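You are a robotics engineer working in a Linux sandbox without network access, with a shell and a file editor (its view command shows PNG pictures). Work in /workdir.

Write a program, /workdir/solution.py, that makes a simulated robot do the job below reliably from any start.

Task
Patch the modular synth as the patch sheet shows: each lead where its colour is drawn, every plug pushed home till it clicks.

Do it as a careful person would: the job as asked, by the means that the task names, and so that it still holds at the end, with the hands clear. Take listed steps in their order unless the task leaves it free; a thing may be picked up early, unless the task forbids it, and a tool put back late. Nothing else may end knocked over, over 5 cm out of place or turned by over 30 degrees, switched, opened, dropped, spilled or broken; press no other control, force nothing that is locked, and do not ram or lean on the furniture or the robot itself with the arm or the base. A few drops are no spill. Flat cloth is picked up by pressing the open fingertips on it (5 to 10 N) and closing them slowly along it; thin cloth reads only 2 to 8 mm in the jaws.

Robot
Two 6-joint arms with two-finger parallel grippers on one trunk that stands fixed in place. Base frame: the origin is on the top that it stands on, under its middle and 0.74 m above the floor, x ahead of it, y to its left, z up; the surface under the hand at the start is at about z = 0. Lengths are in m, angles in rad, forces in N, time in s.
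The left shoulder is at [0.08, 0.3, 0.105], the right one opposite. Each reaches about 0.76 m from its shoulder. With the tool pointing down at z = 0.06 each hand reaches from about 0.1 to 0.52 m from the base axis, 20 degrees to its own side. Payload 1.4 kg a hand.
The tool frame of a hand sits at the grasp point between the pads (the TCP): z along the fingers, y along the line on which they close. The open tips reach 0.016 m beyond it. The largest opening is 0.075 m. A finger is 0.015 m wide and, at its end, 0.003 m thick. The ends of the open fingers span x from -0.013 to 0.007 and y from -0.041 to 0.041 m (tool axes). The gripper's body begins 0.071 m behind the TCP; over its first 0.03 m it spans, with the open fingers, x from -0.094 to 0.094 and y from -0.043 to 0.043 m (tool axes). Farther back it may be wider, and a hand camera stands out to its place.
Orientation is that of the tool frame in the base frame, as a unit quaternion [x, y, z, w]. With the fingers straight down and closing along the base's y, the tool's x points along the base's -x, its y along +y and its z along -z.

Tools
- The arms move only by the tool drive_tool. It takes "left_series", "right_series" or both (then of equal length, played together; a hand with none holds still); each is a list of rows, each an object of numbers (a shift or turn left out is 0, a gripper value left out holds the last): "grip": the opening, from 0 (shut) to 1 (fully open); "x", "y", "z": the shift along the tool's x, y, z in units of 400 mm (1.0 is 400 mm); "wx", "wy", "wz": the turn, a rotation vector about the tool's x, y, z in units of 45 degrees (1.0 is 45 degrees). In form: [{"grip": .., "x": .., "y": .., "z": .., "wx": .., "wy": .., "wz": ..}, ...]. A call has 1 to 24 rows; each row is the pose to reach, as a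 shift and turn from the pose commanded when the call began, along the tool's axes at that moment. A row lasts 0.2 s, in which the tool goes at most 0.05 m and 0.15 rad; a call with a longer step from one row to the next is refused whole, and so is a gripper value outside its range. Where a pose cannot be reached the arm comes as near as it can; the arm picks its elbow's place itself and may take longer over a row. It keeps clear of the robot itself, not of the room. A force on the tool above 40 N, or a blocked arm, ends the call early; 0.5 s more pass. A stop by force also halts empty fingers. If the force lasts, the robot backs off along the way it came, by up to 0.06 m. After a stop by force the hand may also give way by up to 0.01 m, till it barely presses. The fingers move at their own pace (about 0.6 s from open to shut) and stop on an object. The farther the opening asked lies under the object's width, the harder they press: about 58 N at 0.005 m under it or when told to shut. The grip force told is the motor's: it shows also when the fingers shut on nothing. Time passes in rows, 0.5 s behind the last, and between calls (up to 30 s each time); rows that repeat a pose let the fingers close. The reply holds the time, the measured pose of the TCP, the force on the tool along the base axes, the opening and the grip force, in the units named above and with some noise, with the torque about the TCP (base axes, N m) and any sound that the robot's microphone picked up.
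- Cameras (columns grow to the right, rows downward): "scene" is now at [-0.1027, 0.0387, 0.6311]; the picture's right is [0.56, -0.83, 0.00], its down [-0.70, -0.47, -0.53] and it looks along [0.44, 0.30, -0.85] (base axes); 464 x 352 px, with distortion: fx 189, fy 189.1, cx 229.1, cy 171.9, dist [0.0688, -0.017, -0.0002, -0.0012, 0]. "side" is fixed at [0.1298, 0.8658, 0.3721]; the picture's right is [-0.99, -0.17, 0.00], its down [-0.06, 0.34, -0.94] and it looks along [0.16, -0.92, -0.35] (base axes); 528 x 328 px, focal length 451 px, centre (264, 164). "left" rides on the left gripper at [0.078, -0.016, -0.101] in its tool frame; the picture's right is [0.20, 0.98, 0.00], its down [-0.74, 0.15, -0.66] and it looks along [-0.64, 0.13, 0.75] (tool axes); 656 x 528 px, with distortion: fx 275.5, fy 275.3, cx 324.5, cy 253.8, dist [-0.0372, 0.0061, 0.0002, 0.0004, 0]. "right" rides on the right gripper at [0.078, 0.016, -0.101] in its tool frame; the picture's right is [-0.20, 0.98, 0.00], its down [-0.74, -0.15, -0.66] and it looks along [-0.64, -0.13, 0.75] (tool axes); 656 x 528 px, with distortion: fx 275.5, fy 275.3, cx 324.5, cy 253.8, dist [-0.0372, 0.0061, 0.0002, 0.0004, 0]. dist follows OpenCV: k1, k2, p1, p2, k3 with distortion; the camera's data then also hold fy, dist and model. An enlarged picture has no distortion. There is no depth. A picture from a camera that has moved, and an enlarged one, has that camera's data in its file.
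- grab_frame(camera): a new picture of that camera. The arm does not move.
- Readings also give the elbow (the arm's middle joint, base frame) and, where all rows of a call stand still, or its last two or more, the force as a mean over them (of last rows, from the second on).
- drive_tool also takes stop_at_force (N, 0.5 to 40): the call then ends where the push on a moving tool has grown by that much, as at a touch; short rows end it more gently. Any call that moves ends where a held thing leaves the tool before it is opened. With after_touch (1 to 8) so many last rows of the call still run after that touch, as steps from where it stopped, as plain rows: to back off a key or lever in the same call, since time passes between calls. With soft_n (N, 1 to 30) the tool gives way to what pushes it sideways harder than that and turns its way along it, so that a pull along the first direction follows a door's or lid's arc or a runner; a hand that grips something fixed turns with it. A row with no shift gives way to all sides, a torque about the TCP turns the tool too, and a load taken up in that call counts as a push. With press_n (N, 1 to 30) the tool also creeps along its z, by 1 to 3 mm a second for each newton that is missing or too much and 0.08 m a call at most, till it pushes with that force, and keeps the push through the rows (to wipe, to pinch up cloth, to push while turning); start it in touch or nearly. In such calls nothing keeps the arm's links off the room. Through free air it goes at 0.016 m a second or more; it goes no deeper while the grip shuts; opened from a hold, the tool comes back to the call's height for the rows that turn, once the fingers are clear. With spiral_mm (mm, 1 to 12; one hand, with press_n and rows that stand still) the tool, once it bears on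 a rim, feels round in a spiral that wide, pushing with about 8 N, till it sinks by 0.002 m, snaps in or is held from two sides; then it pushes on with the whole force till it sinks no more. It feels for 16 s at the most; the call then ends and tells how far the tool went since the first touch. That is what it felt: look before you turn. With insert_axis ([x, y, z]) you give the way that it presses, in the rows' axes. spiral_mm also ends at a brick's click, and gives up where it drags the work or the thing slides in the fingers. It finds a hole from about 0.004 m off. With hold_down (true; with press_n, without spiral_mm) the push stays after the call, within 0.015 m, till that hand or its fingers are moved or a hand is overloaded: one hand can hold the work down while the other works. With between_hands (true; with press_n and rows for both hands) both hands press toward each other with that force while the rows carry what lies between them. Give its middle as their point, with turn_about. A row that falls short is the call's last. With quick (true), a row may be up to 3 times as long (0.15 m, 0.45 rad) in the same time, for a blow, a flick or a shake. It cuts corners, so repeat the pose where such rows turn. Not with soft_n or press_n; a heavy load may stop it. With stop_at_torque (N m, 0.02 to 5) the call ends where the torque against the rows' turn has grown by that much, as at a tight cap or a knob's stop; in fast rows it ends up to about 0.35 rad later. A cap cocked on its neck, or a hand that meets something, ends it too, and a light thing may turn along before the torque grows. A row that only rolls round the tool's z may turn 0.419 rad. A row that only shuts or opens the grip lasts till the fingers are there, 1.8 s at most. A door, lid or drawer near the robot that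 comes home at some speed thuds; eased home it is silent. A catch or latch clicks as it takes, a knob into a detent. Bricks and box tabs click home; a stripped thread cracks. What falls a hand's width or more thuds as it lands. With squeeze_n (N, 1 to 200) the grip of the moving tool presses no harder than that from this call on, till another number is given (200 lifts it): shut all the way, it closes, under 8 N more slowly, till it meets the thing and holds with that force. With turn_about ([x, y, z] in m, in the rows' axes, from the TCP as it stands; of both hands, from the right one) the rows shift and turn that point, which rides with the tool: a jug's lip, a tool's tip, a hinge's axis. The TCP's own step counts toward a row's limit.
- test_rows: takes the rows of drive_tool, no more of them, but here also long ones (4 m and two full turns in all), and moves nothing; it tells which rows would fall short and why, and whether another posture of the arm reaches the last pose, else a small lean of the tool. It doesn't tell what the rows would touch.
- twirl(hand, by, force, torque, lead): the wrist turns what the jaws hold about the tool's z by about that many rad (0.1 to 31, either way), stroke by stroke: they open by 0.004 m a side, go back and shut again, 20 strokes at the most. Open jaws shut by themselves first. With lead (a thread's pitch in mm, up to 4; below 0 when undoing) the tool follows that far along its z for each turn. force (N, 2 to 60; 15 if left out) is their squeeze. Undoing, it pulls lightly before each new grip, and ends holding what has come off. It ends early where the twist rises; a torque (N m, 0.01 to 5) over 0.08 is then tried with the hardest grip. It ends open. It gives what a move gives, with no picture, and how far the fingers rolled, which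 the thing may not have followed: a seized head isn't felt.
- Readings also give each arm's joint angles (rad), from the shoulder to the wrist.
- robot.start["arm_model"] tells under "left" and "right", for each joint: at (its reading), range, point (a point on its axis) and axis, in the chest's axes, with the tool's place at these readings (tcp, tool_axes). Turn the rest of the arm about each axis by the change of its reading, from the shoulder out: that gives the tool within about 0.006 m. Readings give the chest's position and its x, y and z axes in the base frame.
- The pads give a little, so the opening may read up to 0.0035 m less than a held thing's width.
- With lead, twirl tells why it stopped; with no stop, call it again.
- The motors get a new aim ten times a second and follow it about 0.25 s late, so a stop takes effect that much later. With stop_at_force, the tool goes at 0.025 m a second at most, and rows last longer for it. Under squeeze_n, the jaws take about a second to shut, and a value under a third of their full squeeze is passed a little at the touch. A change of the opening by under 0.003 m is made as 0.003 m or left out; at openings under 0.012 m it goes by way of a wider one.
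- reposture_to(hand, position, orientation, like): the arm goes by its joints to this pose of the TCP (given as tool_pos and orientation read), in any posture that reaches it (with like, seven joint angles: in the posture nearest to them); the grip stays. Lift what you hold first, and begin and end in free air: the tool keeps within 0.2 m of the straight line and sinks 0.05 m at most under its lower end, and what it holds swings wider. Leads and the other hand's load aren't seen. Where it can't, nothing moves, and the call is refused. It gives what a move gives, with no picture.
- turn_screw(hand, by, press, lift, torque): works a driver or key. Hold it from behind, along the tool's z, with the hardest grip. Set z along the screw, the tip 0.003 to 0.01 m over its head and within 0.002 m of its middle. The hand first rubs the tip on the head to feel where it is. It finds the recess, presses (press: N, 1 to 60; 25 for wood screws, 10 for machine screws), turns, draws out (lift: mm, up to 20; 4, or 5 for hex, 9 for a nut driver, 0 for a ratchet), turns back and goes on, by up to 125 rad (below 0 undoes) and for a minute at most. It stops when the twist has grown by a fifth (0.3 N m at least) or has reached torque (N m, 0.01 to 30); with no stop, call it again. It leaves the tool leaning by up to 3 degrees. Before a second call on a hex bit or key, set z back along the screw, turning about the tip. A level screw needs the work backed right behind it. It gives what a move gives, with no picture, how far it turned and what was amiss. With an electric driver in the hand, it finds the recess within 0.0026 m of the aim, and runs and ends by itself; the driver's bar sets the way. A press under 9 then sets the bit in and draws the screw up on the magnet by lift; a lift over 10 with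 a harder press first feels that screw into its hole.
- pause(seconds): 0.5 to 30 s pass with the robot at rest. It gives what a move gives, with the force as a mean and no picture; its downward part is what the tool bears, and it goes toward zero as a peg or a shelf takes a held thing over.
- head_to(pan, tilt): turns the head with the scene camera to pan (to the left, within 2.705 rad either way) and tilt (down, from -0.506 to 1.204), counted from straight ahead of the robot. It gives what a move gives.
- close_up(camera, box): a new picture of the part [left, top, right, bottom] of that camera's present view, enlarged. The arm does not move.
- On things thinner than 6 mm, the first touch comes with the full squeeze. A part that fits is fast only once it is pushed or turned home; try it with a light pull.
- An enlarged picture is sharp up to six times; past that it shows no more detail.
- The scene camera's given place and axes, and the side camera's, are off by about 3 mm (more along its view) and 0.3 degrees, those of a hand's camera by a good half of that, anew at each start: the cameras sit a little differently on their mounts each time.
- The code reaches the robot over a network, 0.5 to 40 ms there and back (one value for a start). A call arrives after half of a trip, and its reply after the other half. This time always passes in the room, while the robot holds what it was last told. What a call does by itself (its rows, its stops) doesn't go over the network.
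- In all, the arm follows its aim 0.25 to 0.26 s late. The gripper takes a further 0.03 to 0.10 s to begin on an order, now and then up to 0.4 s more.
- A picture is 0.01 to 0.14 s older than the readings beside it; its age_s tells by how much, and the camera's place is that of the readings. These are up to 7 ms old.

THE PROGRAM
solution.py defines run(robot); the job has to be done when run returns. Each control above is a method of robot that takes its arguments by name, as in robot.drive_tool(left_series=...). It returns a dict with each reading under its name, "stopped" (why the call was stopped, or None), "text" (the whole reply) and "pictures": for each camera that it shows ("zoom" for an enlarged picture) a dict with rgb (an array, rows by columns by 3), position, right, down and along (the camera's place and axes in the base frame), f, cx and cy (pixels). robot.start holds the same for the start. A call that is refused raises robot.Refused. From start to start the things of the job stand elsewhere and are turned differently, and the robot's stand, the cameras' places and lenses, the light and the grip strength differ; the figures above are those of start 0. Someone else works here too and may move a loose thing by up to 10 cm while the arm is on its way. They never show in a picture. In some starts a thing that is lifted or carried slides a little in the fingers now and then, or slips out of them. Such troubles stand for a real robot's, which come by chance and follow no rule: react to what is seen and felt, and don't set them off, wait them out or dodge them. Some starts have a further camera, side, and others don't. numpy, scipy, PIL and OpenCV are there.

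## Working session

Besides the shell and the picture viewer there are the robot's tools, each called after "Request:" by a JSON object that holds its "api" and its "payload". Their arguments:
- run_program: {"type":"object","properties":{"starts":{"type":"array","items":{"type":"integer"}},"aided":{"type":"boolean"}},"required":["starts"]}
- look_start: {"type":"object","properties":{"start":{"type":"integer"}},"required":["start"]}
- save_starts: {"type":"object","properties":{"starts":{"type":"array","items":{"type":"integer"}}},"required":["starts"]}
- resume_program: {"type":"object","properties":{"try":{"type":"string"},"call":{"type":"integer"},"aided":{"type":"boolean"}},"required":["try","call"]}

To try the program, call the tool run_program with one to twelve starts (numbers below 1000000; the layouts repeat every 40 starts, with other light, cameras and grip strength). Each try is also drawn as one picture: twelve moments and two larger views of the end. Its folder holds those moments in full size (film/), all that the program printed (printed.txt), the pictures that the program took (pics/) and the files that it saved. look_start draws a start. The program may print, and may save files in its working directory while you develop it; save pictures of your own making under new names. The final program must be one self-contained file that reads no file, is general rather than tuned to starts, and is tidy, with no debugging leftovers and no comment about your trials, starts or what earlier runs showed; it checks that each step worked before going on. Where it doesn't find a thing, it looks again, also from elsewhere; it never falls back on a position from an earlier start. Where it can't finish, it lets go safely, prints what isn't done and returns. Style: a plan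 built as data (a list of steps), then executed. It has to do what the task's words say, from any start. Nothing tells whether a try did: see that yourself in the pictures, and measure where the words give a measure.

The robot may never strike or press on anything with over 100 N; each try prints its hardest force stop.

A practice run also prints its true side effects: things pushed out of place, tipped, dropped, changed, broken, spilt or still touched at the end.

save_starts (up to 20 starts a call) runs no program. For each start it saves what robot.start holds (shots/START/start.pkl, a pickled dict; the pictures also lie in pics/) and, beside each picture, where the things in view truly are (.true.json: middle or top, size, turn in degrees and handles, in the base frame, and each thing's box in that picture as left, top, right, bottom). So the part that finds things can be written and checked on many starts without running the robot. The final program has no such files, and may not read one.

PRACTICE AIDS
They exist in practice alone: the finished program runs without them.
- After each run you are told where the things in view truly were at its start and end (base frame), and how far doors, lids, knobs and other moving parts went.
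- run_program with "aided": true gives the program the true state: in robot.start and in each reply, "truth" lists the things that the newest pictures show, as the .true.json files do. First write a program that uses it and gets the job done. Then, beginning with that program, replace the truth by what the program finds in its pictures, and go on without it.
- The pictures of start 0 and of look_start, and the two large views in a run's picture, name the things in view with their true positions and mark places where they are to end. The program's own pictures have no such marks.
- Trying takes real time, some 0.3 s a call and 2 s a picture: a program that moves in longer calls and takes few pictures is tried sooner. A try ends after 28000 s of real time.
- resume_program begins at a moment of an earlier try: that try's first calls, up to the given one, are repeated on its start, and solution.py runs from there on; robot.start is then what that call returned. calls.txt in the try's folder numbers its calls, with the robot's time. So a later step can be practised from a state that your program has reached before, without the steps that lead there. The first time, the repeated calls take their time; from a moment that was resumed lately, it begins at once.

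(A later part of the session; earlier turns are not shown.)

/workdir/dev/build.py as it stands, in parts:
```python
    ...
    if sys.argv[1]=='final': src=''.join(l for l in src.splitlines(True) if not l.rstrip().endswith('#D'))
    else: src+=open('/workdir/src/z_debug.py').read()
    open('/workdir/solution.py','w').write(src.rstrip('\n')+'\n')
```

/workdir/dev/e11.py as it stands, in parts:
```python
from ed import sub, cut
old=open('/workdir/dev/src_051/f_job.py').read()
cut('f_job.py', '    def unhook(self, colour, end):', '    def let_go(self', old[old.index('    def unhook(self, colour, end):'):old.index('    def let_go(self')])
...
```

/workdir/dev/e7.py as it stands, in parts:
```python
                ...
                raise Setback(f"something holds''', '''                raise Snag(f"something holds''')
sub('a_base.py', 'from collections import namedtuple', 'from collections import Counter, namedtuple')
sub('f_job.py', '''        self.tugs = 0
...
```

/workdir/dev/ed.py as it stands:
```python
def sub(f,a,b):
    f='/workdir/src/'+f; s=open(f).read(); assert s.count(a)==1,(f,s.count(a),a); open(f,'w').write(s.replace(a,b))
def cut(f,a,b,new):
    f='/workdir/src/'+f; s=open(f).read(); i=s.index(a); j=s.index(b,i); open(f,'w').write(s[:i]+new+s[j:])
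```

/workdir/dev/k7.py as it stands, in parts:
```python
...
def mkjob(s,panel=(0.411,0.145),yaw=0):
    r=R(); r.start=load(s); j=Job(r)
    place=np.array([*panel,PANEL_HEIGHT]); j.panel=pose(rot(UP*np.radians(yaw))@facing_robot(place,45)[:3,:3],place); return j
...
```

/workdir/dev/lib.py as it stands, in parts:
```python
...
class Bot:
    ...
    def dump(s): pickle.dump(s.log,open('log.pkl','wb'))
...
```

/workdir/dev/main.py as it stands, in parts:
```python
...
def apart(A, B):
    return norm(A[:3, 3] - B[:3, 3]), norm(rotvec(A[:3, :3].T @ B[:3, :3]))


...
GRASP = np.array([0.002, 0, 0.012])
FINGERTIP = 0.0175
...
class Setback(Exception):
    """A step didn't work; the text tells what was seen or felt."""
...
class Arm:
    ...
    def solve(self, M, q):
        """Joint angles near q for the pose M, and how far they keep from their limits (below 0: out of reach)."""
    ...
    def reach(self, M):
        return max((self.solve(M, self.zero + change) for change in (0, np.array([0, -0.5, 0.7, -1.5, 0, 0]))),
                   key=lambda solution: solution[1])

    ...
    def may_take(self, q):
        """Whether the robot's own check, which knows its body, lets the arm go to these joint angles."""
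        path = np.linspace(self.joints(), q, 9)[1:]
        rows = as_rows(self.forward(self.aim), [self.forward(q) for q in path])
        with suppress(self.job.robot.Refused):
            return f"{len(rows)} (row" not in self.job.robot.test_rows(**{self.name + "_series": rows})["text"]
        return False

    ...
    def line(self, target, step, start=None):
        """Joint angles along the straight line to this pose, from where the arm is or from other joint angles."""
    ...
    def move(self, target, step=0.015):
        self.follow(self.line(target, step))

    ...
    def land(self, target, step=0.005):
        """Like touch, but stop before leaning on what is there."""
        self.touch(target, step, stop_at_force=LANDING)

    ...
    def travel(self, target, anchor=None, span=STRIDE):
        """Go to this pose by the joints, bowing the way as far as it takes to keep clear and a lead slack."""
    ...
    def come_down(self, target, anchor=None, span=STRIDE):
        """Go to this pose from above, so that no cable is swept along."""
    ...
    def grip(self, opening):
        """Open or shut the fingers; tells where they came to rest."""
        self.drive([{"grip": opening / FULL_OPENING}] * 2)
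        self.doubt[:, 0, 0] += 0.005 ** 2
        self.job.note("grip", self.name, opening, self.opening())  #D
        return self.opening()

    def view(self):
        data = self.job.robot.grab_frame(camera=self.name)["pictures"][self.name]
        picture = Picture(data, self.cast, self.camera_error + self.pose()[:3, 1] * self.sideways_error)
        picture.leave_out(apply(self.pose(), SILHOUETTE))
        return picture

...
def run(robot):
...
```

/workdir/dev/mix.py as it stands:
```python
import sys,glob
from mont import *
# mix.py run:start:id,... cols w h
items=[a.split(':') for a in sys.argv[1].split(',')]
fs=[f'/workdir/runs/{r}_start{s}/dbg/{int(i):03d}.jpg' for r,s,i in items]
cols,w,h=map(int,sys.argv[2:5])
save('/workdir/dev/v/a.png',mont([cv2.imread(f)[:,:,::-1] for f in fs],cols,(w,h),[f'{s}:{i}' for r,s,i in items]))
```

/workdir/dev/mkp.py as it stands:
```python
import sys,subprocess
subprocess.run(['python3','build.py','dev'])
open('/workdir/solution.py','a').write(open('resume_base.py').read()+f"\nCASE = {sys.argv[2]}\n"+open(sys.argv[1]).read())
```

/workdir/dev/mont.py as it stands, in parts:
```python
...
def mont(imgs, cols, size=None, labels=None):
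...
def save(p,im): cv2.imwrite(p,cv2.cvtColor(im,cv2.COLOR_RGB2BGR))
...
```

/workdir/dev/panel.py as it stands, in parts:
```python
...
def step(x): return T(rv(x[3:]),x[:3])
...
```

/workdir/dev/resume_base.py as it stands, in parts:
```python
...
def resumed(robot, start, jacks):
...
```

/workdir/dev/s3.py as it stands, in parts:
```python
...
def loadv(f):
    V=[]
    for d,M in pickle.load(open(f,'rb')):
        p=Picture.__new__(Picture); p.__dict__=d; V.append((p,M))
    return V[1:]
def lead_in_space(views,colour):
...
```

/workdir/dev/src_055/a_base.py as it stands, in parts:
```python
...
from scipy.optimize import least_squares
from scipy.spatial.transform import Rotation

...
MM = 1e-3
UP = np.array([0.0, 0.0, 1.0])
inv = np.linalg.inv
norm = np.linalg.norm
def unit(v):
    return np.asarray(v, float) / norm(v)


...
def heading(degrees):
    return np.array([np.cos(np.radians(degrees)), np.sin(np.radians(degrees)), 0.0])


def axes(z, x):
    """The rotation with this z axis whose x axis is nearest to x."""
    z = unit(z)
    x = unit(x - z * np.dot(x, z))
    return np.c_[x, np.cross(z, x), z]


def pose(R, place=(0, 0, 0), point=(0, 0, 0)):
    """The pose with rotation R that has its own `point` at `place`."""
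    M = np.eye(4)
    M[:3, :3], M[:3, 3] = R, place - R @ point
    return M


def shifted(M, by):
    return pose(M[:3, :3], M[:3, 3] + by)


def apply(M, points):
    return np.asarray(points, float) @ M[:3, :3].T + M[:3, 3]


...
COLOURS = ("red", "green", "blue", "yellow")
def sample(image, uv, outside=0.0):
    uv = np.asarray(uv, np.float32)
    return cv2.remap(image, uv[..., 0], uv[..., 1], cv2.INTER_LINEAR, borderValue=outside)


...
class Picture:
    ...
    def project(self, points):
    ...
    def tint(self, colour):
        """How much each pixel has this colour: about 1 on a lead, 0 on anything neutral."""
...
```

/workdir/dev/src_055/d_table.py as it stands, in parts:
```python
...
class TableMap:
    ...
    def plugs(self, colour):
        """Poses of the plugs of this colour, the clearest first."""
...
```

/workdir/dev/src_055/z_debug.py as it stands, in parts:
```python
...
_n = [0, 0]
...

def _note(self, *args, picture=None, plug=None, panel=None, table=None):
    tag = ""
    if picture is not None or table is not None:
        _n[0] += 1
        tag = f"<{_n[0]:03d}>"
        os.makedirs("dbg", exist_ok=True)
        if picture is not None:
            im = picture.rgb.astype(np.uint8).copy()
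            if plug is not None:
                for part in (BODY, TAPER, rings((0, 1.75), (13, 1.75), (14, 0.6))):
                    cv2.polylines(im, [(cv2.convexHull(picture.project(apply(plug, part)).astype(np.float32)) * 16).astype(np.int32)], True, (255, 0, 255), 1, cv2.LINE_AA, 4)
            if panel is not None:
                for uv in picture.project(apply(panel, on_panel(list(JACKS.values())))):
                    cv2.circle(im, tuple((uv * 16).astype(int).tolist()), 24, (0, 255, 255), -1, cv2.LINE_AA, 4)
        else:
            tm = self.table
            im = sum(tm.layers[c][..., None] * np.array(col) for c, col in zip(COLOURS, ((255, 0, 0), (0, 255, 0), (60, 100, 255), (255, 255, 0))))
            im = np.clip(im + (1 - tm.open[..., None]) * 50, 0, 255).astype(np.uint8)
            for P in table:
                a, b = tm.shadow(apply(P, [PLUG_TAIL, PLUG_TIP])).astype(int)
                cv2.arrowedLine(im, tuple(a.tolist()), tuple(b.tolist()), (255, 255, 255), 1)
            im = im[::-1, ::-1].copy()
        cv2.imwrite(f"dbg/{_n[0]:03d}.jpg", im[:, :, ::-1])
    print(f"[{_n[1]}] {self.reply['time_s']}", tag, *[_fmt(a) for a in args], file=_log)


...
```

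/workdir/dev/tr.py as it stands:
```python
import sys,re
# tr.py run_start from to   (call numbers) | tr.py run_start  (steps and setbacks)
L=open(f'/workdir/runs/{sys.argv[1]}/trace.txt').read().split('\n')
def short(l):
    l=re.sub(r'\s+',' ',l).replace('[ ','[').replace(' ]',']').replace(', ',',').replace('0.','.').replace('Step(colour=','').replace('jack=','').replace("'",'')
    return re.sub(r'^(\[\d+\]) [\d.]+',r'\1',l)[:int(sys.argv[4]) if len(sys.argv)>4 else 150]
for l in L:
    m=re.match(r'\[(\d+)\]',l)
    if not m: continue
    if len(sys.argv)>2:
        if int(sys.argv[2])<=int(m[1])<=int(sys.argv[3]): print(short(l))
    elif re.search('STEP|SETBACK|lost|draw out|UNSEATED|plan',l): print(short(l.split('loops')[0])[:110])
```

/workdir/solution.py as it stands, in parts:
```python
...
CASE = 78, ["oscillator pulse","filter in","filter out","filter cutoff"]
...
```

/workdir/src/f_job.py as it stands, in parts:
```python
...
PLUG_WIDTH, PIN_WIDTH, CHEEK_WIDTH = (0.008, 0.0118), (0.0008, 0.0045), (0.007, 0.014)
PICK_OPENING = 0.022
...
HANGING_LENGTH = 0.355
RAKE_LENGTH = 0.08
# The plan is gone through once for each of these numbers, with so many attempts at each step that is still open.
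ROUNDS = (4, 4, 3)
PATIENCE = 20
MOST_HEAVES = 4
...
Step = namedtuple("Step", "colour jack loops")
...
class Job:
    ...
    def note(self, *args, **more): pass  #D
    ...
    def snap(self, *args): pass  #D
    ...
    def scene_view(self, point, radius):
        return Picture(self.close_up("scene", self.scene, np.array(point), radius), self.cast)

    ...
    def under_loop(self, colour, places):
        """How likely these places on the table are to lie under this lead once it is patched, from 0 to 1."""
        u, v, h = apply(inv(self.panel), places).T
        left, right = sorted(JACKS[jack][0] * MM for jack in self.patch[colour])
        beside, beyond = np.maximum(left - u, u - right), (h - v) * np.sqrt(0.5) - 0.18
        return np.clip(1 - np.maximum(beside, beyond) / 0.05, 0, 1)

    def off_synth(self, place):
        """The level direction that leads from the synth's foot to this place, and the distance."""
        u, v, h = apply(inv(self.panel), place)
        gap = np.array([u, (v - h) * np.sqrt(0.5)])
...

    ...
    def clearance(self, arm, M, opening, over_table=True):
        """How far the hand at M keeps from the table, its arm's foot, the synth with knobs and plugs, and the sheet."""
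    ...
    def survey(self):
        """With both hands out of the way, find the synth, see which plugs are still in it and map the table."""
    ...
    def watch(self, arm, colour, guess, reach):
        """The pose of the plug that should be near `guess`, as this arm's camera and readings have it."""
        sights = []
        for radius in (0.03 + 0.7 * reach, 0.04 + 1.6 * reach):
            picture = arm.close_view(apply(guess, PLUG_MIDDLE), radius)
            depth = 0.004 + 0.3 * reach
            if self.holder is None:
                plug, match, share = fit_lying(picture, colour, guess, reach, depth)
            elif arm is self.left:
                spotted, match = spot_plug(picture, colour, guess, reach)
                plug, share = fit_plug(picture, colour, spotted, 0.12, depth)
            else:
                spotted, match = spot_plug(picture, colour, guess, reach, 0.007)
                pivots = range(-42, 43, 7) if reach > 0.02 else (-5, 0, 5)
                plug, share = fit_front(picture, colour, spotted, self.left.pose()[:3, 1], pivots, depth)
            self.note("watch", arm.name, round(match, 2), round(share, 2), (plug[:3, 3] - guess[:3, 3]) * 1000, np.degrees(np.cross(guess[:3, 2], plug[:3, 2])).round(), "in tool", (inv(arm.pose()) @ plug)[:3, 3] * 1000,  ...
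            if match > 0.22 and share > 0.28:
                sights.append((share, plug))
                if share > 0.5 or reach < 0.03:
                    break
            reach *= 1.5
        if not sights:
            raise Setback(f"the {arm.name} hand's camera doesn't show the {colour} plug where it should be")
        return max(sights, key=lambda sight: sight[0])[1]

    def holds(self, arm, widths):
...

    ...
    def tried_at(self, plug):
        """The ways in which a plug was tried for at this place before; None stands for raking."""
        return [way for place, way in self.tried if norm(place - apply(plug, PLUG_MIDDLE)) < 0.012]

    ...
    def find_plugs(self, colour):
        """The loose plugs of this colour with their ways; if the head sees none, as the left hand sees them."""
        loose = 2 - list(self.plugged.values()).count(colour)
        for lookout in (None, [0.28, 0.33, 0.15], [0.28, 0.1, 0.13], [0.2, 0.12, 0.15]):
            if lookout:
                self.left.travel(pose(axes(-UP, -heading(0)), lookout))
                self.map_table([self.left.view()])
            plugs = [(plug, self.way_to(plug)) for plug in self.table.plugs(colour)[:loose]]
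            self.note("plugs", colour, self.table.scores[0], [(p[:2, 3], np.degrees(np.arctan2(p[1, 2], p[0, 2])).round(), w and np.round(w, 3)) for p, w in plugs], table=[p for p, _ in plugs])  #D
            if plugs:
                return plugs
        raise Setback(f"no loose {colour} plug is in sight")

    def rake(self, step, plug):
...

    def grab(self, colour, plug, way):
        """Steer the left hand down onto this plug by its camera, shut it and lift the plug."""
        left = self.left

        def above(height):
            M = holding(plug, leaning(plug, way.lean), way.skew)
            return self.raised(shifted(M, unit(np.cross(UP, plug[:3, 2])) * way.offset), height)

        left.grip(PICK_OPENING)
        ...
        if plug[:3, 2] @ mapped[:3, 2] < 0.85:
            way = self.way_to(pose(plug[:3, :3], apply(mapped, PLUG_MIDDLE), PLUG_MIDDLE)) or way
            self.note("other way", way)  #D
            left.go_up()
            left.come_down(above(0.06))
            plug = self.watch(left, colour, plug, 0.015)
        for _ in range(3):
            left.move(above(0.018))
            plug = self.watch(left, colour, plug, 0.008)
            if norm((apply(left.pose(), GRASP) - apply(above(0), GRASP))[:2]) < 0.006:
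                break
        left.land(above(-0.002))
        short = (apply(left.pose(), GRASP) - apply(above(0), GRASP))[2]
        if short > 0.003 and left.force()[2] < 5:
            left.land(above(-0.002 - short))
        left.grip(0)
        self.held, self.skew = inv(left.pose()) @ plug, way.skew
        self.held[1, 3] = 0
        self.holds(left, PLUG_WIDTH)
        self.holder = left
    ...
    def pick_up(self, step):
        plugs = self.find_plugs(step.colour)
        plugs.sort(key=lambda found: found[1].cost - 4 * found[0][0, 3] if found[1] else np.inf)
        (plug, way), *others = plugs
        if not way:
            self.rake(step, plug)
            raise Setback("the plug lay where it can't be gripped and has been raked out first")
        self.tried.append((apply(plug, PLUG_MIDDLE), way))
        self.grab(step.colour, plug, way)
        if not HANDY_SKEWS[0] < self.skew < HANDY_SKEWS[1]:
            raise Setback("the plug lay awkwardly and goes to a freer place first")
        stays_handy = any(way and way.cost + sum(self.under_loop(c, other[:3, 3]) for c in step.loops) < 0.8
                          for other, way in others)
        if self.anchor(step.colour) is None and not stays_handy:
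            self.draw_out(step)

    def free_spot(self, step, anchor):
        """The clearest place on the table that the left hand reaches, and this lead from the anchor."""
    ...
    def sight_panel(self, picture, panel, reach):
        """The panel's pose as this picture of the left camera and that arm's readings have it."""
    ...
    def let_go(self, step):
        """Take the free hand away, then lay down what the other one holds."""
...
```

View /workdir/dev/v/a.png

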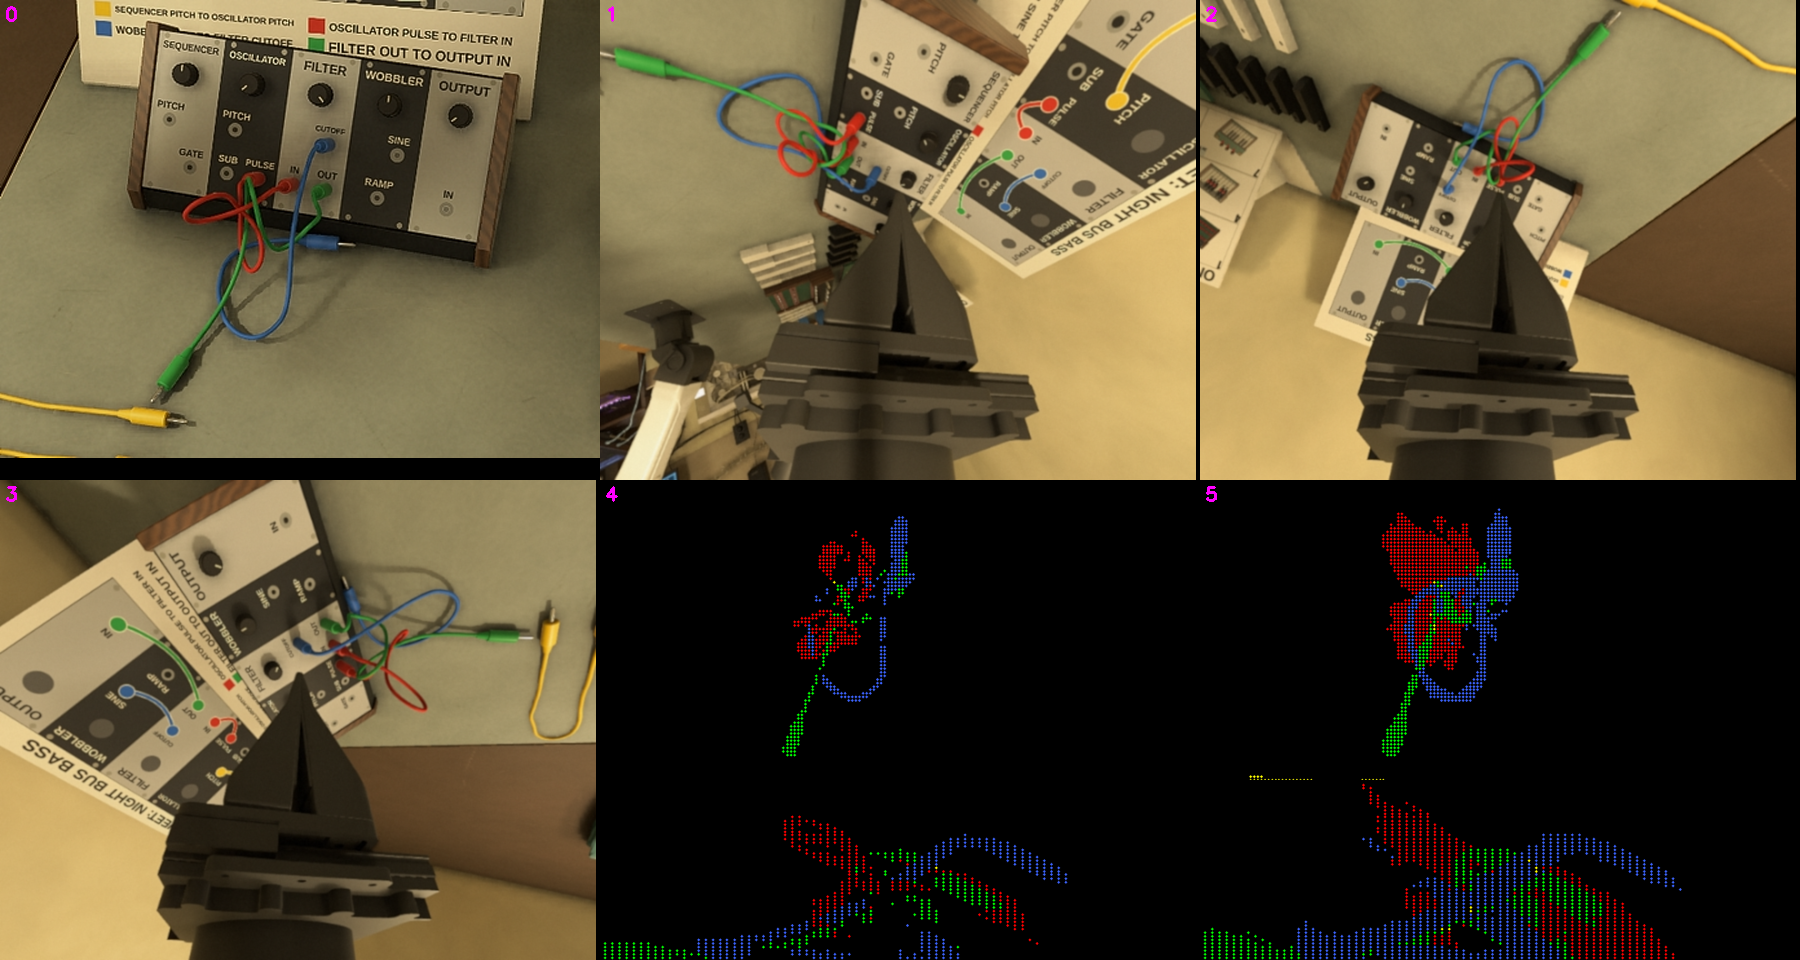

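```bash
cd /workdir/dev; cat >> ../src/d_table.py <<'E'
def leads_in_space(views):
    """For each colour, the points around the synth's front that have it in all views, of which three must show them.

    A view is a picture with the panel's pose as seen in it; the points go by the first one.
    """
    panel = views[0][1]
    grid = np.moveaxis(np.mgrid[-220:30:3, -240:240:3, 2:152:3], 0, -1).reshape(-1, 50, 3) * MM
    grid += panel[:3, 3] * [1, 1, 0]
    pixels = [(picture, picture.project(apply(seen @ inv(panel), grid))) for picture, seen in views]
    shown = np.array([np.isfinite(sample(picture.grey, uv, np.nan)) for picture, uv in pixels])
    leads = {}
    for colour in COLOURS:
        tints = [sample(cv2.blur(cv2.dilate(picture.tint(colour), np.ones((3, 3))), (3, 3)), uv)
                 for picture, uv in pixels]
        leads[colour] = grid[(np.where(shown, tints, 1).min(0) > 0.5) & (shown.sum(0) >= 3)]
    return leads


E
python3 - <<'E'
from ed import *
sub('f_job.py','''    def grab(self, colour, plug, way):''','''    def look_round(self):
        """Views of the synth's front from the head and from three places of the left hand."""
        views = [(self.scene_view(self.panel[:3, 3] - [0.08, 0, 0.02], 0.23), self.panel)]
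        for place, toward, slant, side in VANTAGES:
            R = axes(heading(toward) * slant - UP, heading(side))
            self.left.travel(pose(R, np.r_[self.panel[:2, 3] + place, 0.2]))
            picture, panel = self.left.view(), views[-1][1]
            with suppress(Setback):
                panel = self.sight_panel(picture, panel, 44)
            views.append((picture, panel))
        return views

    def pinch_on(self, leads, colour):
        """The left tool's pose for pinching this lead: far from its seated plug, and clear of everything else."""
        lead, anchor, pinches = leads[colour], self.anchor(colour), []
        others = KDTree(np.vstack([points for c, points in leads.items() if c != colour] + [UP]))
        jaws = [(0, side * PICK_OPENING / 2, z) for side in (-1, 0, 1) for z in (FINGERTIP, 0, -0.02)]
        for point in lead[np.unique(np.round(lead / 0.01), axis=0, return_index=True)[1]]:
            near = lead[norm(lead - point, axis=1) < 0.014]
            middle, (spread, directions) = near.mean(0), np.linalg.eigh(np.cov(near.T, bias=True))
            if len(near) < 12 or spread[2] < 2 * spread[1] or norm(middle - anchor) < 0.06:
                continue
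            level = directions[:, 2] * [1, 1, 0] + 1e-6
            worth = 15 * norm(middle - anchor) - 0.7 * sum(norm(middle - place) < 0.02 for place, _ in self.tried)
            for slant, sign in product((-0.7, -0.35, 0, 0.35, 0.7), (-1, 1)):
                R = axes(unit(level) * slant - UP, level * sign)
                M = pose(R, middle + R[:, 2] * min(0.01, middle[2] + 0.003), UP * FINGERTIP)
                room = min(self.clearance(self.left, M @ pose(np.eye(3), UP * -back), PICK_OPENING, False)
                           for back in (0, 0.05))
                if room > 0.005:
                    pinches.append((worth + 40 * min(room, 0.02) - abs(directions[:, 2] @ R[:, 2])
                                    + 80 * min(others.query(apply(M, jaws))[0].min(), 0.012), middle, M))
        for _, middle, M in sorted(pinches, key=lambda pinch: -pinch[0]):
            q, margin = self.left.reach(M)
            if min(margin, self.left.solve(shifted(M, UP * 0.06), q)[1]) > 0.12 and self.left.may_take(q):
                self.tried.append((middle, None))
                return M
        raise Setback("the lead offers no place to be pinched")

    def fish(self, step):
        """Pinch a lead whose loose plug lies badly, and lift it out over open table as far as it stays slack."""
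        left, anchor, views = self.left, self.anchor(step.colour), self.look_round()
        self.note("views", views=views)  #D
        on_lead, panel = inv(self.panel) @ self.pinch_on(leads_in_space(views), step.colour), views[-1][1]
        slack = norm(apply(self.panel @ on_lead, GRASP) - anchor) + 0.01
        self.note("fish", apply(self.panel @ on_lead, GRASP), slack, (self.panel @ on_lead)[:3, 2], (self.panel @ on_lead)[:3, 0])  #D
        left.grip(PICK_OPENING)
        left.come_down(panel @ on_lead @ pose(np.eye(3), UP * -0.05))
        with suppress(Setback):
            panel = self.sight_panel(left.view(), panel, 44)
            left.move(panel @ on_lead @ pose(np.eye(3), UP * -0.025), 0.01)
            panel = self.sight_panel(left.view(), panel, 20)
        left.land(panel @ on_lead)
        left.grip(0)
        self.note("pinched", picture=left.view())  #D
        self.holds(left, (PIN_WIDTH[0], PLUG_WIDTH[1]))
        outward = unit(unit((self.free_spot(step, anchor) - anchor) * [1, 1, 0]) - heading(0))
        for rise in (0.7, 0.35, -0.1):
            left.move(pose(left.pose()[:3, :3], anchor + slack * unit(outward + UP * rise), GRASP), 0.02)
            self.snap()  #D

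    def grab(self, colour, plug, way):''')
sub('f_job.py','''            if plugs:
                return plugs
        raise Setback(f"no loose {colour} plug is in sight")
''','''            if plugs:
                return sorted(plugs, key=lambda found: found[1].cost - 4 * found[0][0, 3] if found[1] else np.inf)
        return [(None, None)]
''')
cut('f_job.py','''        plugs = self.find_plugs(step.colour)
        plugs.sort(''','''        if not way:
            self.rake''','''        (plug, way), *others = self.find_plugs(step.colour)
        anchored = self.anchor(step.colour) is not None
        if anchored and not (way and way.cost < 1.4) and self.setbacks % 3 < 2:
            self.fish(step)
            raise Setback("the plug lay badly and has been pulled out by its cable first")
        if plug is None:
            raise Setback(f"no loose {step.colour} plug is in sight")
''')
sub('f_job.py','''        stays_handy = any(way and way.cost + sum(self.under_loop(c, other[:3, 3]) for c in step.loops) < 0.8
                          for other, way in others)
        if self.anchor(step.colour) is None and not stays_handy:
''','''        stays_handy = any(way and way.cost + sum(self.under_loop(c, other[:3, 3]) for c in step.loops) < 0.8
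                          and self.off_synth(other[:3, 3])[1] > 0.115 for other, way in others)
        if not anchored and not stays_handy:
''')
sub('f_job.py','''RAKE_LENGTH = 0.08
''','''RAKE_LENGTH = 0.08
# Where the left hand looks at the leads from: its place from the panel, its heading and slant, its camera's side.
VANTAGES = (([-0.08, 0.1], -30, 0.7, 90), ([-0.16, 0.05], -30, 0.4, 180), ([-0.08, -0.05], 0, 0.4, 225))
''')
sub('f_job.py','None stands for raking.','None stands for raking or pinching.')
sub('a_base.py','from scipy.spatial.transform','from scipy.spatial import KDTree\nfrom scipy.spatial.transform')
sub('z_debug.py','table=None):\n    tag = ""\n','table=None, views=None):\n    tag = ""\n    if views:\n        pickle.dump([None] + [({k: v for k, v in p.__dict__.items() if k != "tints"}, M) for p, M in views], open(f"views{_n[1]}.pkl", "wb"))\n')
E
python3 build.py; sed -i 's/for d,M in pickle.load(open(f,.rb.)):/for d,M in pickle.load(open(f,"rb"))[1:]:/; s/return V\[1:\]/return V/; s/p.__dict__=d;/p.__dict__=d; p.tints={};/' s3.py; cat > s4.py <<'E'
from s3 import loadv
from k7 import *
import sys,time
V=loadv(sys.argv[1]); colour=sys.argv[2]
j=mkjob(78); j.panel=V[0][1]
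PATCH = {"yellow": ["sequencer pitch", "oscillator pitch"], "red": ["oscillator pulse", "filter in"], "blue": ["filter cutoff", "wobbler sine"], "green": ["filter out", "output in"]}
j.plugged={k:c for c in PATCH for k in PATCH[c] if k in sys.argv[3].split(',')}
j.left.may_take=lambda q:True
t=time.time(); L=leads_in_space(V); print(time.time()-t,{c:len(p) for c,p in L.items()})
ims=[p.rgb.astype(np.uint8) for p,_ in V]
for im,(p,seen) in zip(ims,V):
    for uv in p.project(apply(seen@inv(j.panel),L[colour]))[::3]: cv2.circle(im,tuple(uv.astype(int).tolist()),0,(255,255,255),-1)
for k in range(3):
    t=time.time(); M=j.pinch_on(L,colour); print(round(time.time()-t,1),apply(M,UP*FINGERTIP),M[:3,2],M[:3,0],norm(apply(M,GRASP)-j.anchor(colour)))
    for im,(p,seen) in zip(ims,V):
        for s in (-1,1):
            a,b=p.project(apply(seen@inv(j.panel)@M,[(0,s*0.011,FINGERTIP),(0,s*0.011,-0.01)])).astype(int).tolist()
            cv2.line(im,a,b,((255,0,255),(0,255,255),(255,128,0))[k],2)
save('v/a.png',mont(ims,2,(620,480),[str(i) for i in range(len(ims))]))
E
python3 s4.py views78.pkl blue "oscillator pulse,filter in,filter out,filter cutoff"
```

```text
0.45276689529418945 {'red': 750, 'green': 390, 'blue': 656, 'yellow': 70}
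0.6 [ 0.296  0.192 -0.002] [-0. -0. -1.] [0.676 0.737 0.   ] 0.15528173591294794
0.5 [0.289 0.172 0.001] [ 0. -0. -1.] [-0.196  0.981  0.   ] 0.15482697879516955
0.6 [0.305 0.153 0.006] [ 0.491 -0.297 -0.819] [-0.701  0.424 -0.573] 0.13928065842004175
```

View /workdir/dev/v/a.png

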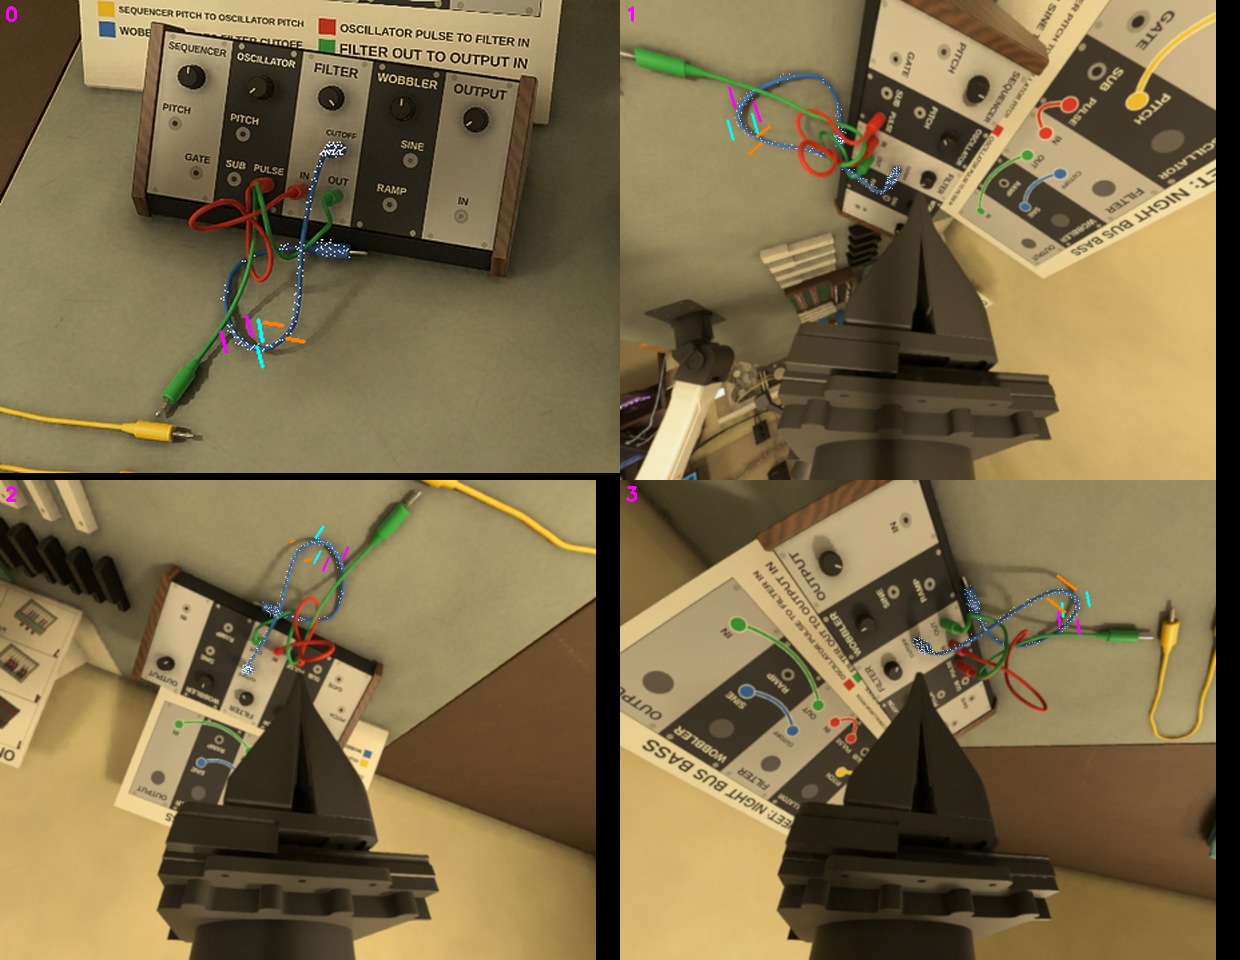

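```bash
cd /workdir/dev; python3 - <<'E'
from ed import *
sub('f_job.py','''        for rise in (0.7, 0.35, -0.1):
            left.move(pose(left.pose()[:3, :3], anchor + slack * unit(outward + UP * rise), GRASP), 0.02)
''','''        for rise in (0.7, -0.1):
            place = anchor + slack * unit(outward + UP * rise)
            R = axes(0.6 * unit((place - left.pivots[0]) * [1, 1, 0]) - UP, left.pose()[:3, 0])
            left.move(pose(R, place, GRASP), 0.02)
''')
E
cat > pf.py <<'E'


def _run(robot):
    job = resumed(robot, *CASE)
    step = Step("blue", "wobbler sine", ())
    for _ in range(4):
        job.note("STEP", step)
        try:
            job.survey()
            job.pick_up(step)
            job.snap()
            print("picked")
            return
        except Setback as setback:
            print(setback)
            job.note("SETBACK", setback)
            job.setbacks += 1
            job.let_go(step)
E
python3 mkp.py pf.py '78, ["oscillator pulse","filter in","filter out","filter cutoff"]'
```

```text
(no output)
```

Request:
{"api": "resume_program", "payload": {"try": "055_start78", "call": 499}}

```text
start 78: the program ran to its end; ended at 676 s after 126 calls; force stops 0; side effects: modular blue lead a is still touched; modular blue lead is still touched; picture: runs/058_start78/film.png
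truly, at the start (base frame, m): yellow synth lead middle [0.197, 0.331, 0.003]; yellow patch plug middle [0.176, 0.227, 0.006], turned 160.0 degrees; yellow patch plug middle [0.214, 0.227, 0.006], turned 40.0 degrees; red synth lead middle [0.257, -0.054, 0.006]; red patch plug middle [0.245, 0.035, 0.006], turned 170.0 degrees; red patch plug middle [0.282, 0.032, 0.006], turned 3.0 degrees; blue synth lead middle [0.28, 0.016, 0.003]; blue patch plug middle [0.299, 0.12, 0.006], turned -5.0 degrees; blue patch plug middle [0.334, 0.106, 0.006], turned 48.0 degrees; green synth lead middle [0.328, 0.354, 0.003]; green patch plug middle [0.293, 0.254, 0.006], turned 74.0 degrees; green patch plug middle [0.331, 0.248, 0.006], turned 158.0 degrees; sequencer knob middle [0.466, 0.253, 0.103], turned to 135.0 degrees (shut 0.0, open 270.0); oscillator knob middle [0.461, 0.197, 0.103], turned to 0.0 degrees (shut 0.0, open 270.0); black piano key middle [0.448, -0.27, 0.014], turned -89.0 degrees; black piano key middle [0.443, -0.229, 0.014], turned -90.0 degrees
truly, at the end (base frame, m): yellow synth lead middle [0.197, 0.331, 0.003]; yellow patch plug middle [0.176, 0.227, 0.006], turned 160.0 degrees; yellow patch plug middle [0.214, 0.227, 0.006], turned 48.0 degrees; red synth lead middle [0.351, 0.18, 0.066]; red patch plug middle [0.403, 0.16, 0.053], turned -176.0 degrees; red patch plug middle [0.405, 0.188, 0.053], turned 113.0 degrees; blue synth lead middle [0.341, 0.19, 0.154]; blue patch plug middle [0.287, 0.171, 0.155], turned 105.0 degrees; blue patch plug middle [0.426, 0.133, 0.079], turned 116.0 degrees; green synth lead middle [0.36, 0.17, 0.048]; green patch plug middle [0.261, 0.217, 0.007], turned 70.0 degrees; green patch plug middle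 [0.4, 0.133, 0.053], turned -72.0 degrees; filter knob middle [0.456, 0.141, 0.103], turned to 270.0 degrees (shut 0.0, open 270.0); oscillator knob middle [0.461, 0.197, 0.103], turned to 0.0 degrees (shut 0.0, open 270.0); white piano key middle [0.309, -0.264, 0.008], turned -91.0 degrees; white piano key middle [0.309, -0.213, 0.008], turned -90.0 degrees
truly, parts that move: sequencer knob turns from 0 (shut) to 270 (open) degrees: 135 at the start, 135 to 135 on the way, 135 at the end; oscillator knob turns from 0 (shut) to 270 (open) degrees: 0 at the start, 0 to 0 on the way, 0 at the end; filter knob turns from 0 (shut) to 270 (open) degrees: 270 at the start, 270 to 270 on the way, 270 at the end; wobbler knob turns from 0 (shut) to 270 (open) degrees: 135 at the start, 135 to 135 on the way, 135 at the end; output knob turns from 0 (shut) to 270 (open) degrees: 0 at the start, 0 to 0 on the way, 0 at the end
something holds the left hand back
the left hand's opening reads 1.6 mm: it has no proper hold
picked
```

```bash
cd /workdir/dev; python3 tr.py 058_start78 25 130 130 | grep -v route | head -60; python3 - <<'E'
import subprocess,glob
n=len(glob.glob('/workdir/runs/058_start78/dbg/*.jpg'))
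subprocess.run(['python3','mix.py',','.join(f'058:78:{i}' for i in range(3,min(n,14)+1)),'4','440','340'])
E
```

```text
[27] left [.362 .098 .206] err [2.0,1.4,5.6] F [-2.0,1.7,-2.6] w .0259
[28] panel .55 .16 [.443 .142 .076] [-.702 .073 .708]
[28] views
[29] fish [.288 .178 .006] .1658809910916513 [. -. -1.] [.065 .998 -.]
[30] grip left .022 .0221
[38] left [.292 .18 .169] err [-1.0,2.2,-1.3] F [1.9,-.9,1.3] w .0221
[41] left [.295 .177 .071] err [2.0,-.3,1.2] F [.0,-.3,1.2] w .0221
[42] panel .45 .21 [.442 .134 .078] [-.71 .087 .699]
[43] left [.295 .173 .044] err [2.3,1.4,-.7] F [.9,.0,1.7] w .0221
[44] panel .37 .24 [.44 .131 .078] [-.71 .097 .698]
[45] left [.293 .168 .02] err [2.0,-1.4,.7] F [-1.0,1.1,1.9] w .0221
[46] grip left 0 .0014
[47] <003> pinched
[52] left [.275 .146 .195] err [7.1,4.9,-7.5] F [5.2,.3,-4.3] w .0014
[53] <004> snap
[54] SETBACK something holds the left hand back
[55] grip left .026 .0262
[57] left [.261 .158 .201] err [-2.2,-.5,-3.9] F [-1.0,1.3,-.8] w .0262
[58] left [.26 .159 .201] err [-.6,.6,-.1] F [-.5,.8,-3.0] w .0262
[66] left [.299 .448 .196] err [-.7,-2.0,-3.5] F [1.4,-.8,1.8] w .0262
[66] STEP blue,wobbler sine,loops=())
[67] synth .5 [.438 .147 .074]
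[67] <005> panel at [.439 .147 .075] -5.1
[71] <006> plugs blue [.87] [(([.3 ,.191]),(-114.0),([.204,8. ,. ,.]))]
[72] grip left .022 .0222
[73] left [.289 .209 .174] err [1.4,-.7,4.5] F [-2.2,.2,-1.3] w .0222
[76] left [.29 .206 .081] err [1.4,-2.9,3.2] F [.1,.2,1.1] w .0222
[77] <007> watch left .71 .82 [-9.2 -18.6 4.7] [4. -2. -1.] in tool [17.4 -13.8 74.5]
[79] left [.298 .188 .042] err [.2,-.3,.5] F [-.7,.1,.6] w .0222
[80] <008> watch left .32 .35 [1.8 -9. -5.8] [. -. .] in tool [2.8 -5.3 39.2]
[81] left [.299 .179 .036] err [.1,.0,.6] F [.1,1.2,1.4] w .0222
[82] <009> watch left .33 .29 [-3.6 -8.2 -4.5] [. -. -.] in tool [22.9 -.2 38.2]
[83] left [.298 .171 .032] err [2.1,.5,.3] F [-.1,.2,.9] w .0222
[84] <010> watch left .37 .28 [-1.9 -6.8 -4.1] [-. . -2.] in tool [22.2 .8 37.5]
[85] <011> watch left .46 .3 [9.4 17.2 -5.4] [5. -2. -1.] in tool [-4.3 .6 36.5]
[86] touched left stopped in row 15 (left hand): the force on the tool changed by as much as was asked; the 
[86] left [.299 .21 .033] err [8.3,53.5,28.7] F [.4,1.4,3.5] w .0221 stopped in row 15 (left hand): the force on the tool changed 
[87] touched left stopped in row 7 (left hand): the force on the tool changed by as much as was asked; the c
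[87] left [.31 .237 .038] err [19.1,81.1,6.3] F [.1,.9,2.0] w .0222 stopped in row 7 (left hand): the force on the tool changed by
[88] grip left 0 .0016
[88] SETBACK the left hands opening reads 1.6 mm: it has no proper hold
[89] grip left .026 .0254
[91] left [.304 .218 .095] err [-5.9,-3.4,-6.4] F [.4,.6,-2.4] w .0256
[93] left [.3 .219 .172] err [-.6,-.6,2.7] F [-.4,.2,-1.3] w .0256
[102] left [.294 .447 .19] err [-6.5,-2.8,-1.2] F [2.4,.2,1.8] w .0256
[102] STEP blue,wobbler sine,loops=())
[103] synth .5 [.438 .147 .074]
[103] <012> panel at [.439 .147 .075] -5.0
[107] <013> plugs blue [.87] [(([.302,.16]),(-144.0),([1.017,108. ,24. ,.]))]
[108] grip left .022 .0216
[109] left [.286 .171 .173] err [1.4,-2.6,3.3] F [-.6,1.8,-2.7] w .0216
[112] left [.287 .169 .081] err [2.2,-4.9,3.9] F [-.4,.3,1.8] w .0216
[113] <014> watch left .74 .96 [-5.2 -4.2 1.3] [7. -1. -5.] in tool [22.4 16.6 69.9]
[115] left [.301 .159 .039] err [-1.9,-5.9,.5] F [-.5,1.5,2.4] w .0216
[116] <015> watch left .8 .84 [-.163 1.196 -1.193] [3. -5. .] in tool [19.6 13.1 23.6]
[117] left [.302 .164 .04] err [.5,-1.6,1.5] F [1.7,-.9,.8] w .0216
[118] <016> watch left .84 .93 [-.5 .472 -.123] [. -1. .] in tool [25.7 9.8 21.4]
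[119] touched left stopped in row 6 (left hand): the force on the tool changed by as much as was asked; the c
[119] left [.301 .164 .023] err [.2,-1.9,4.9] F [-3.5,2.7,4.5] w .0218 stopped in row 6 (left hand): the force on the tool changed
[120] grip left 0 .0102
```

View /workdir/dev/v/a.png

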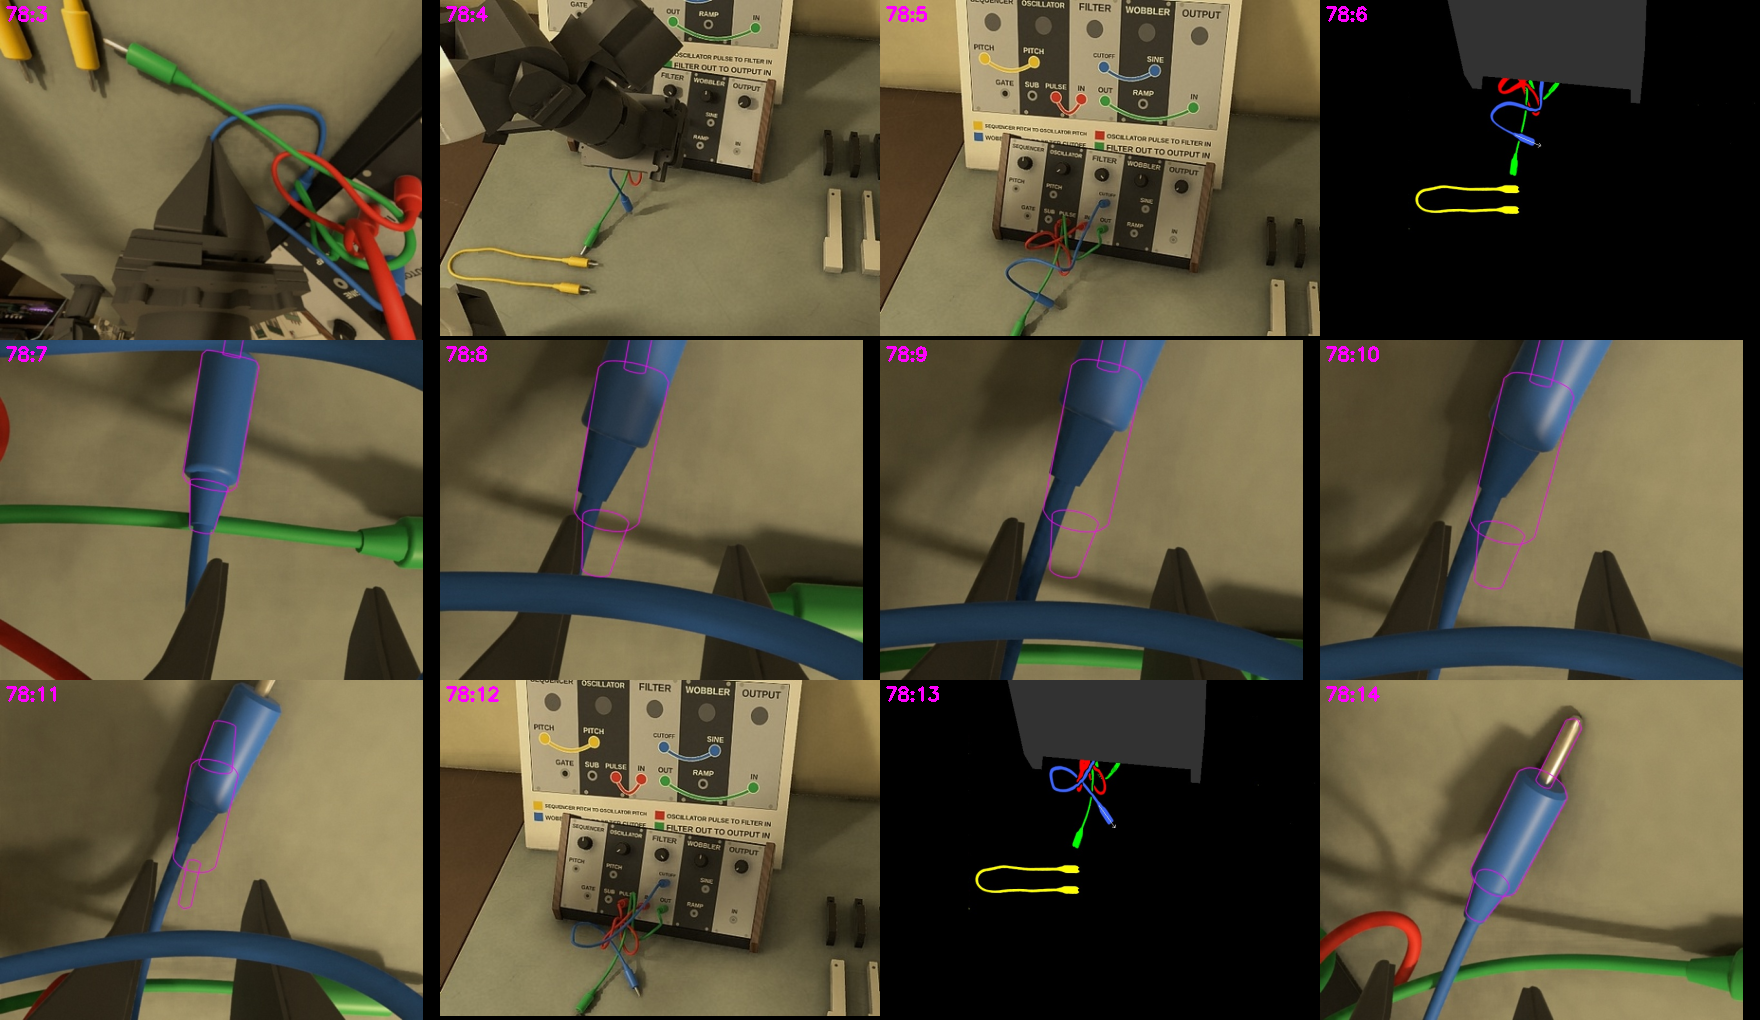

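```bash
cd /workdir/dev; grep -n "def fit_lying" -A26 ../src/c_plug.py; python3 - <<'E'
from ed import *
sub('f_job.py','GRASP) - anchor) + 0.01\n','GRASP) - anchor) - 0.008\n')
sub('f_job.py','''                if share > 0.5 or reach < 0.03:
                    break
            reach *= 1.5
''','''                if share > 0.5 or (reach < 0.03 and self.holder):
                    break
            reach = 1.5 * reach if self.holder else max(1.5 * reach, 0.025)
''')
sub('f_job.py','''            plug = self.watch(left, colour, plug, 0.008)
            if norm((apply(left.pose(), GRASP)''','''            plug = self.watch(left, colour, plug, 0.008)
            if apart(left.pose(), above(0))[1] > 0.7:
                raise Setback("the plug has turned away under the hand")
            if norm((apply(left.pose(), GRASP)''')
E
python3 mkp.py pf.py '228, ["output in","filter out","filter cutoff"]'; python3 tr.py 055_start228 370 390 | grep -v err
```

```text
100:def fit_lying(picture, colour, guess, reach, depth):
101-    """Like fit_plug, for a plug on the table, which may lie the other way round or stand tilted on its pin."""
102-    middle, ahead = apply(guess, PLUG_MIDDLE), guess[:3, 2]
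103-    guesses = [(guess, 0.0)]
104-    for sense, tilt in product((1, -1), np.radians([0, 25, 45, 65])):
105-        direction = sense * unit(ahead * [1, 1, 0]) * np.cos(tilt) - UP * np.sin(tilt)
106-        place = middle + UP * 0.02 * (ahead[2] - direction[2])
107-        guesses.append((pose(axes(direction, UP), place, PLUG_MIDDLE), 0.1 if sense > 0 else 0.2))
108-    fits = []
109-    for M, handicap in guesses:
110-        spotted, match = spot_plug(picture, colour, M, reach)
111-        plug, share = fit_plug(picture, colour, spotted, 0.12, depth)
112-        beyond = 1 - filled(picture.grey.shape, picture.project(apply(plug, BODY)))
113-        taper, pin = sample(picture.tint(colour) * beyond, picture.project(apply(plug, ENDS))).mean(1)
114-        fits.append((share + 0.3 * (taper - pin) - handicap, plug, match, share))
115-        if fits[-1][0] > 0.85:
116-            break
117-    return max(fits, key=lambda fit: fit[0])[1:]
118-
119-
120-def fit_front(picture, colour, guess, axis, pivots, depth):
121-    """Like fit_plug, where only the front stands out of fingers in which it may have pivoted about this axis."""
122-    fits = []
123-    for degrees in pivots:
124-        turned = pose(rot(axis * np.radians(degrees)) @ guess[:3, :3], guess[:3, 3])
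125-        plug, share = fit_plug(picture, colour, spot_plug(picture, colour, turned, 0.008, 0.007)[0], 0.01, depth, 0.012)
126-        fits.append((plug, share - 0.002 * abs(degrees)))
[370] panel .54 .43 [.446 .206 .069] [-.683 .08 .726]
[370] <068> in hand .85 [3.1 -. 28.6] [.006 -. 1.] tip [-.1 .3 -14.3]
[371] grip left .017 .017
[374] STEP blue,wobbler sine,loops=(green,))
[374] route left 1 .022
[385] synth .47 [.452 .209 .075]
[385] <069> panel at [.452 .209 .075] -6.0
[388] <070> plugs blue [.66,.51] [(([.425,.059]),(54.0),None)]
[388] rake 0 [.417 .048 .006] [-.633 -.774 .] .012180294530125877 [.625 . -.781] [-.539 .723 -.431] .8347312354837376
[389] grip left 0 .0
[389] route left 1 .027
```

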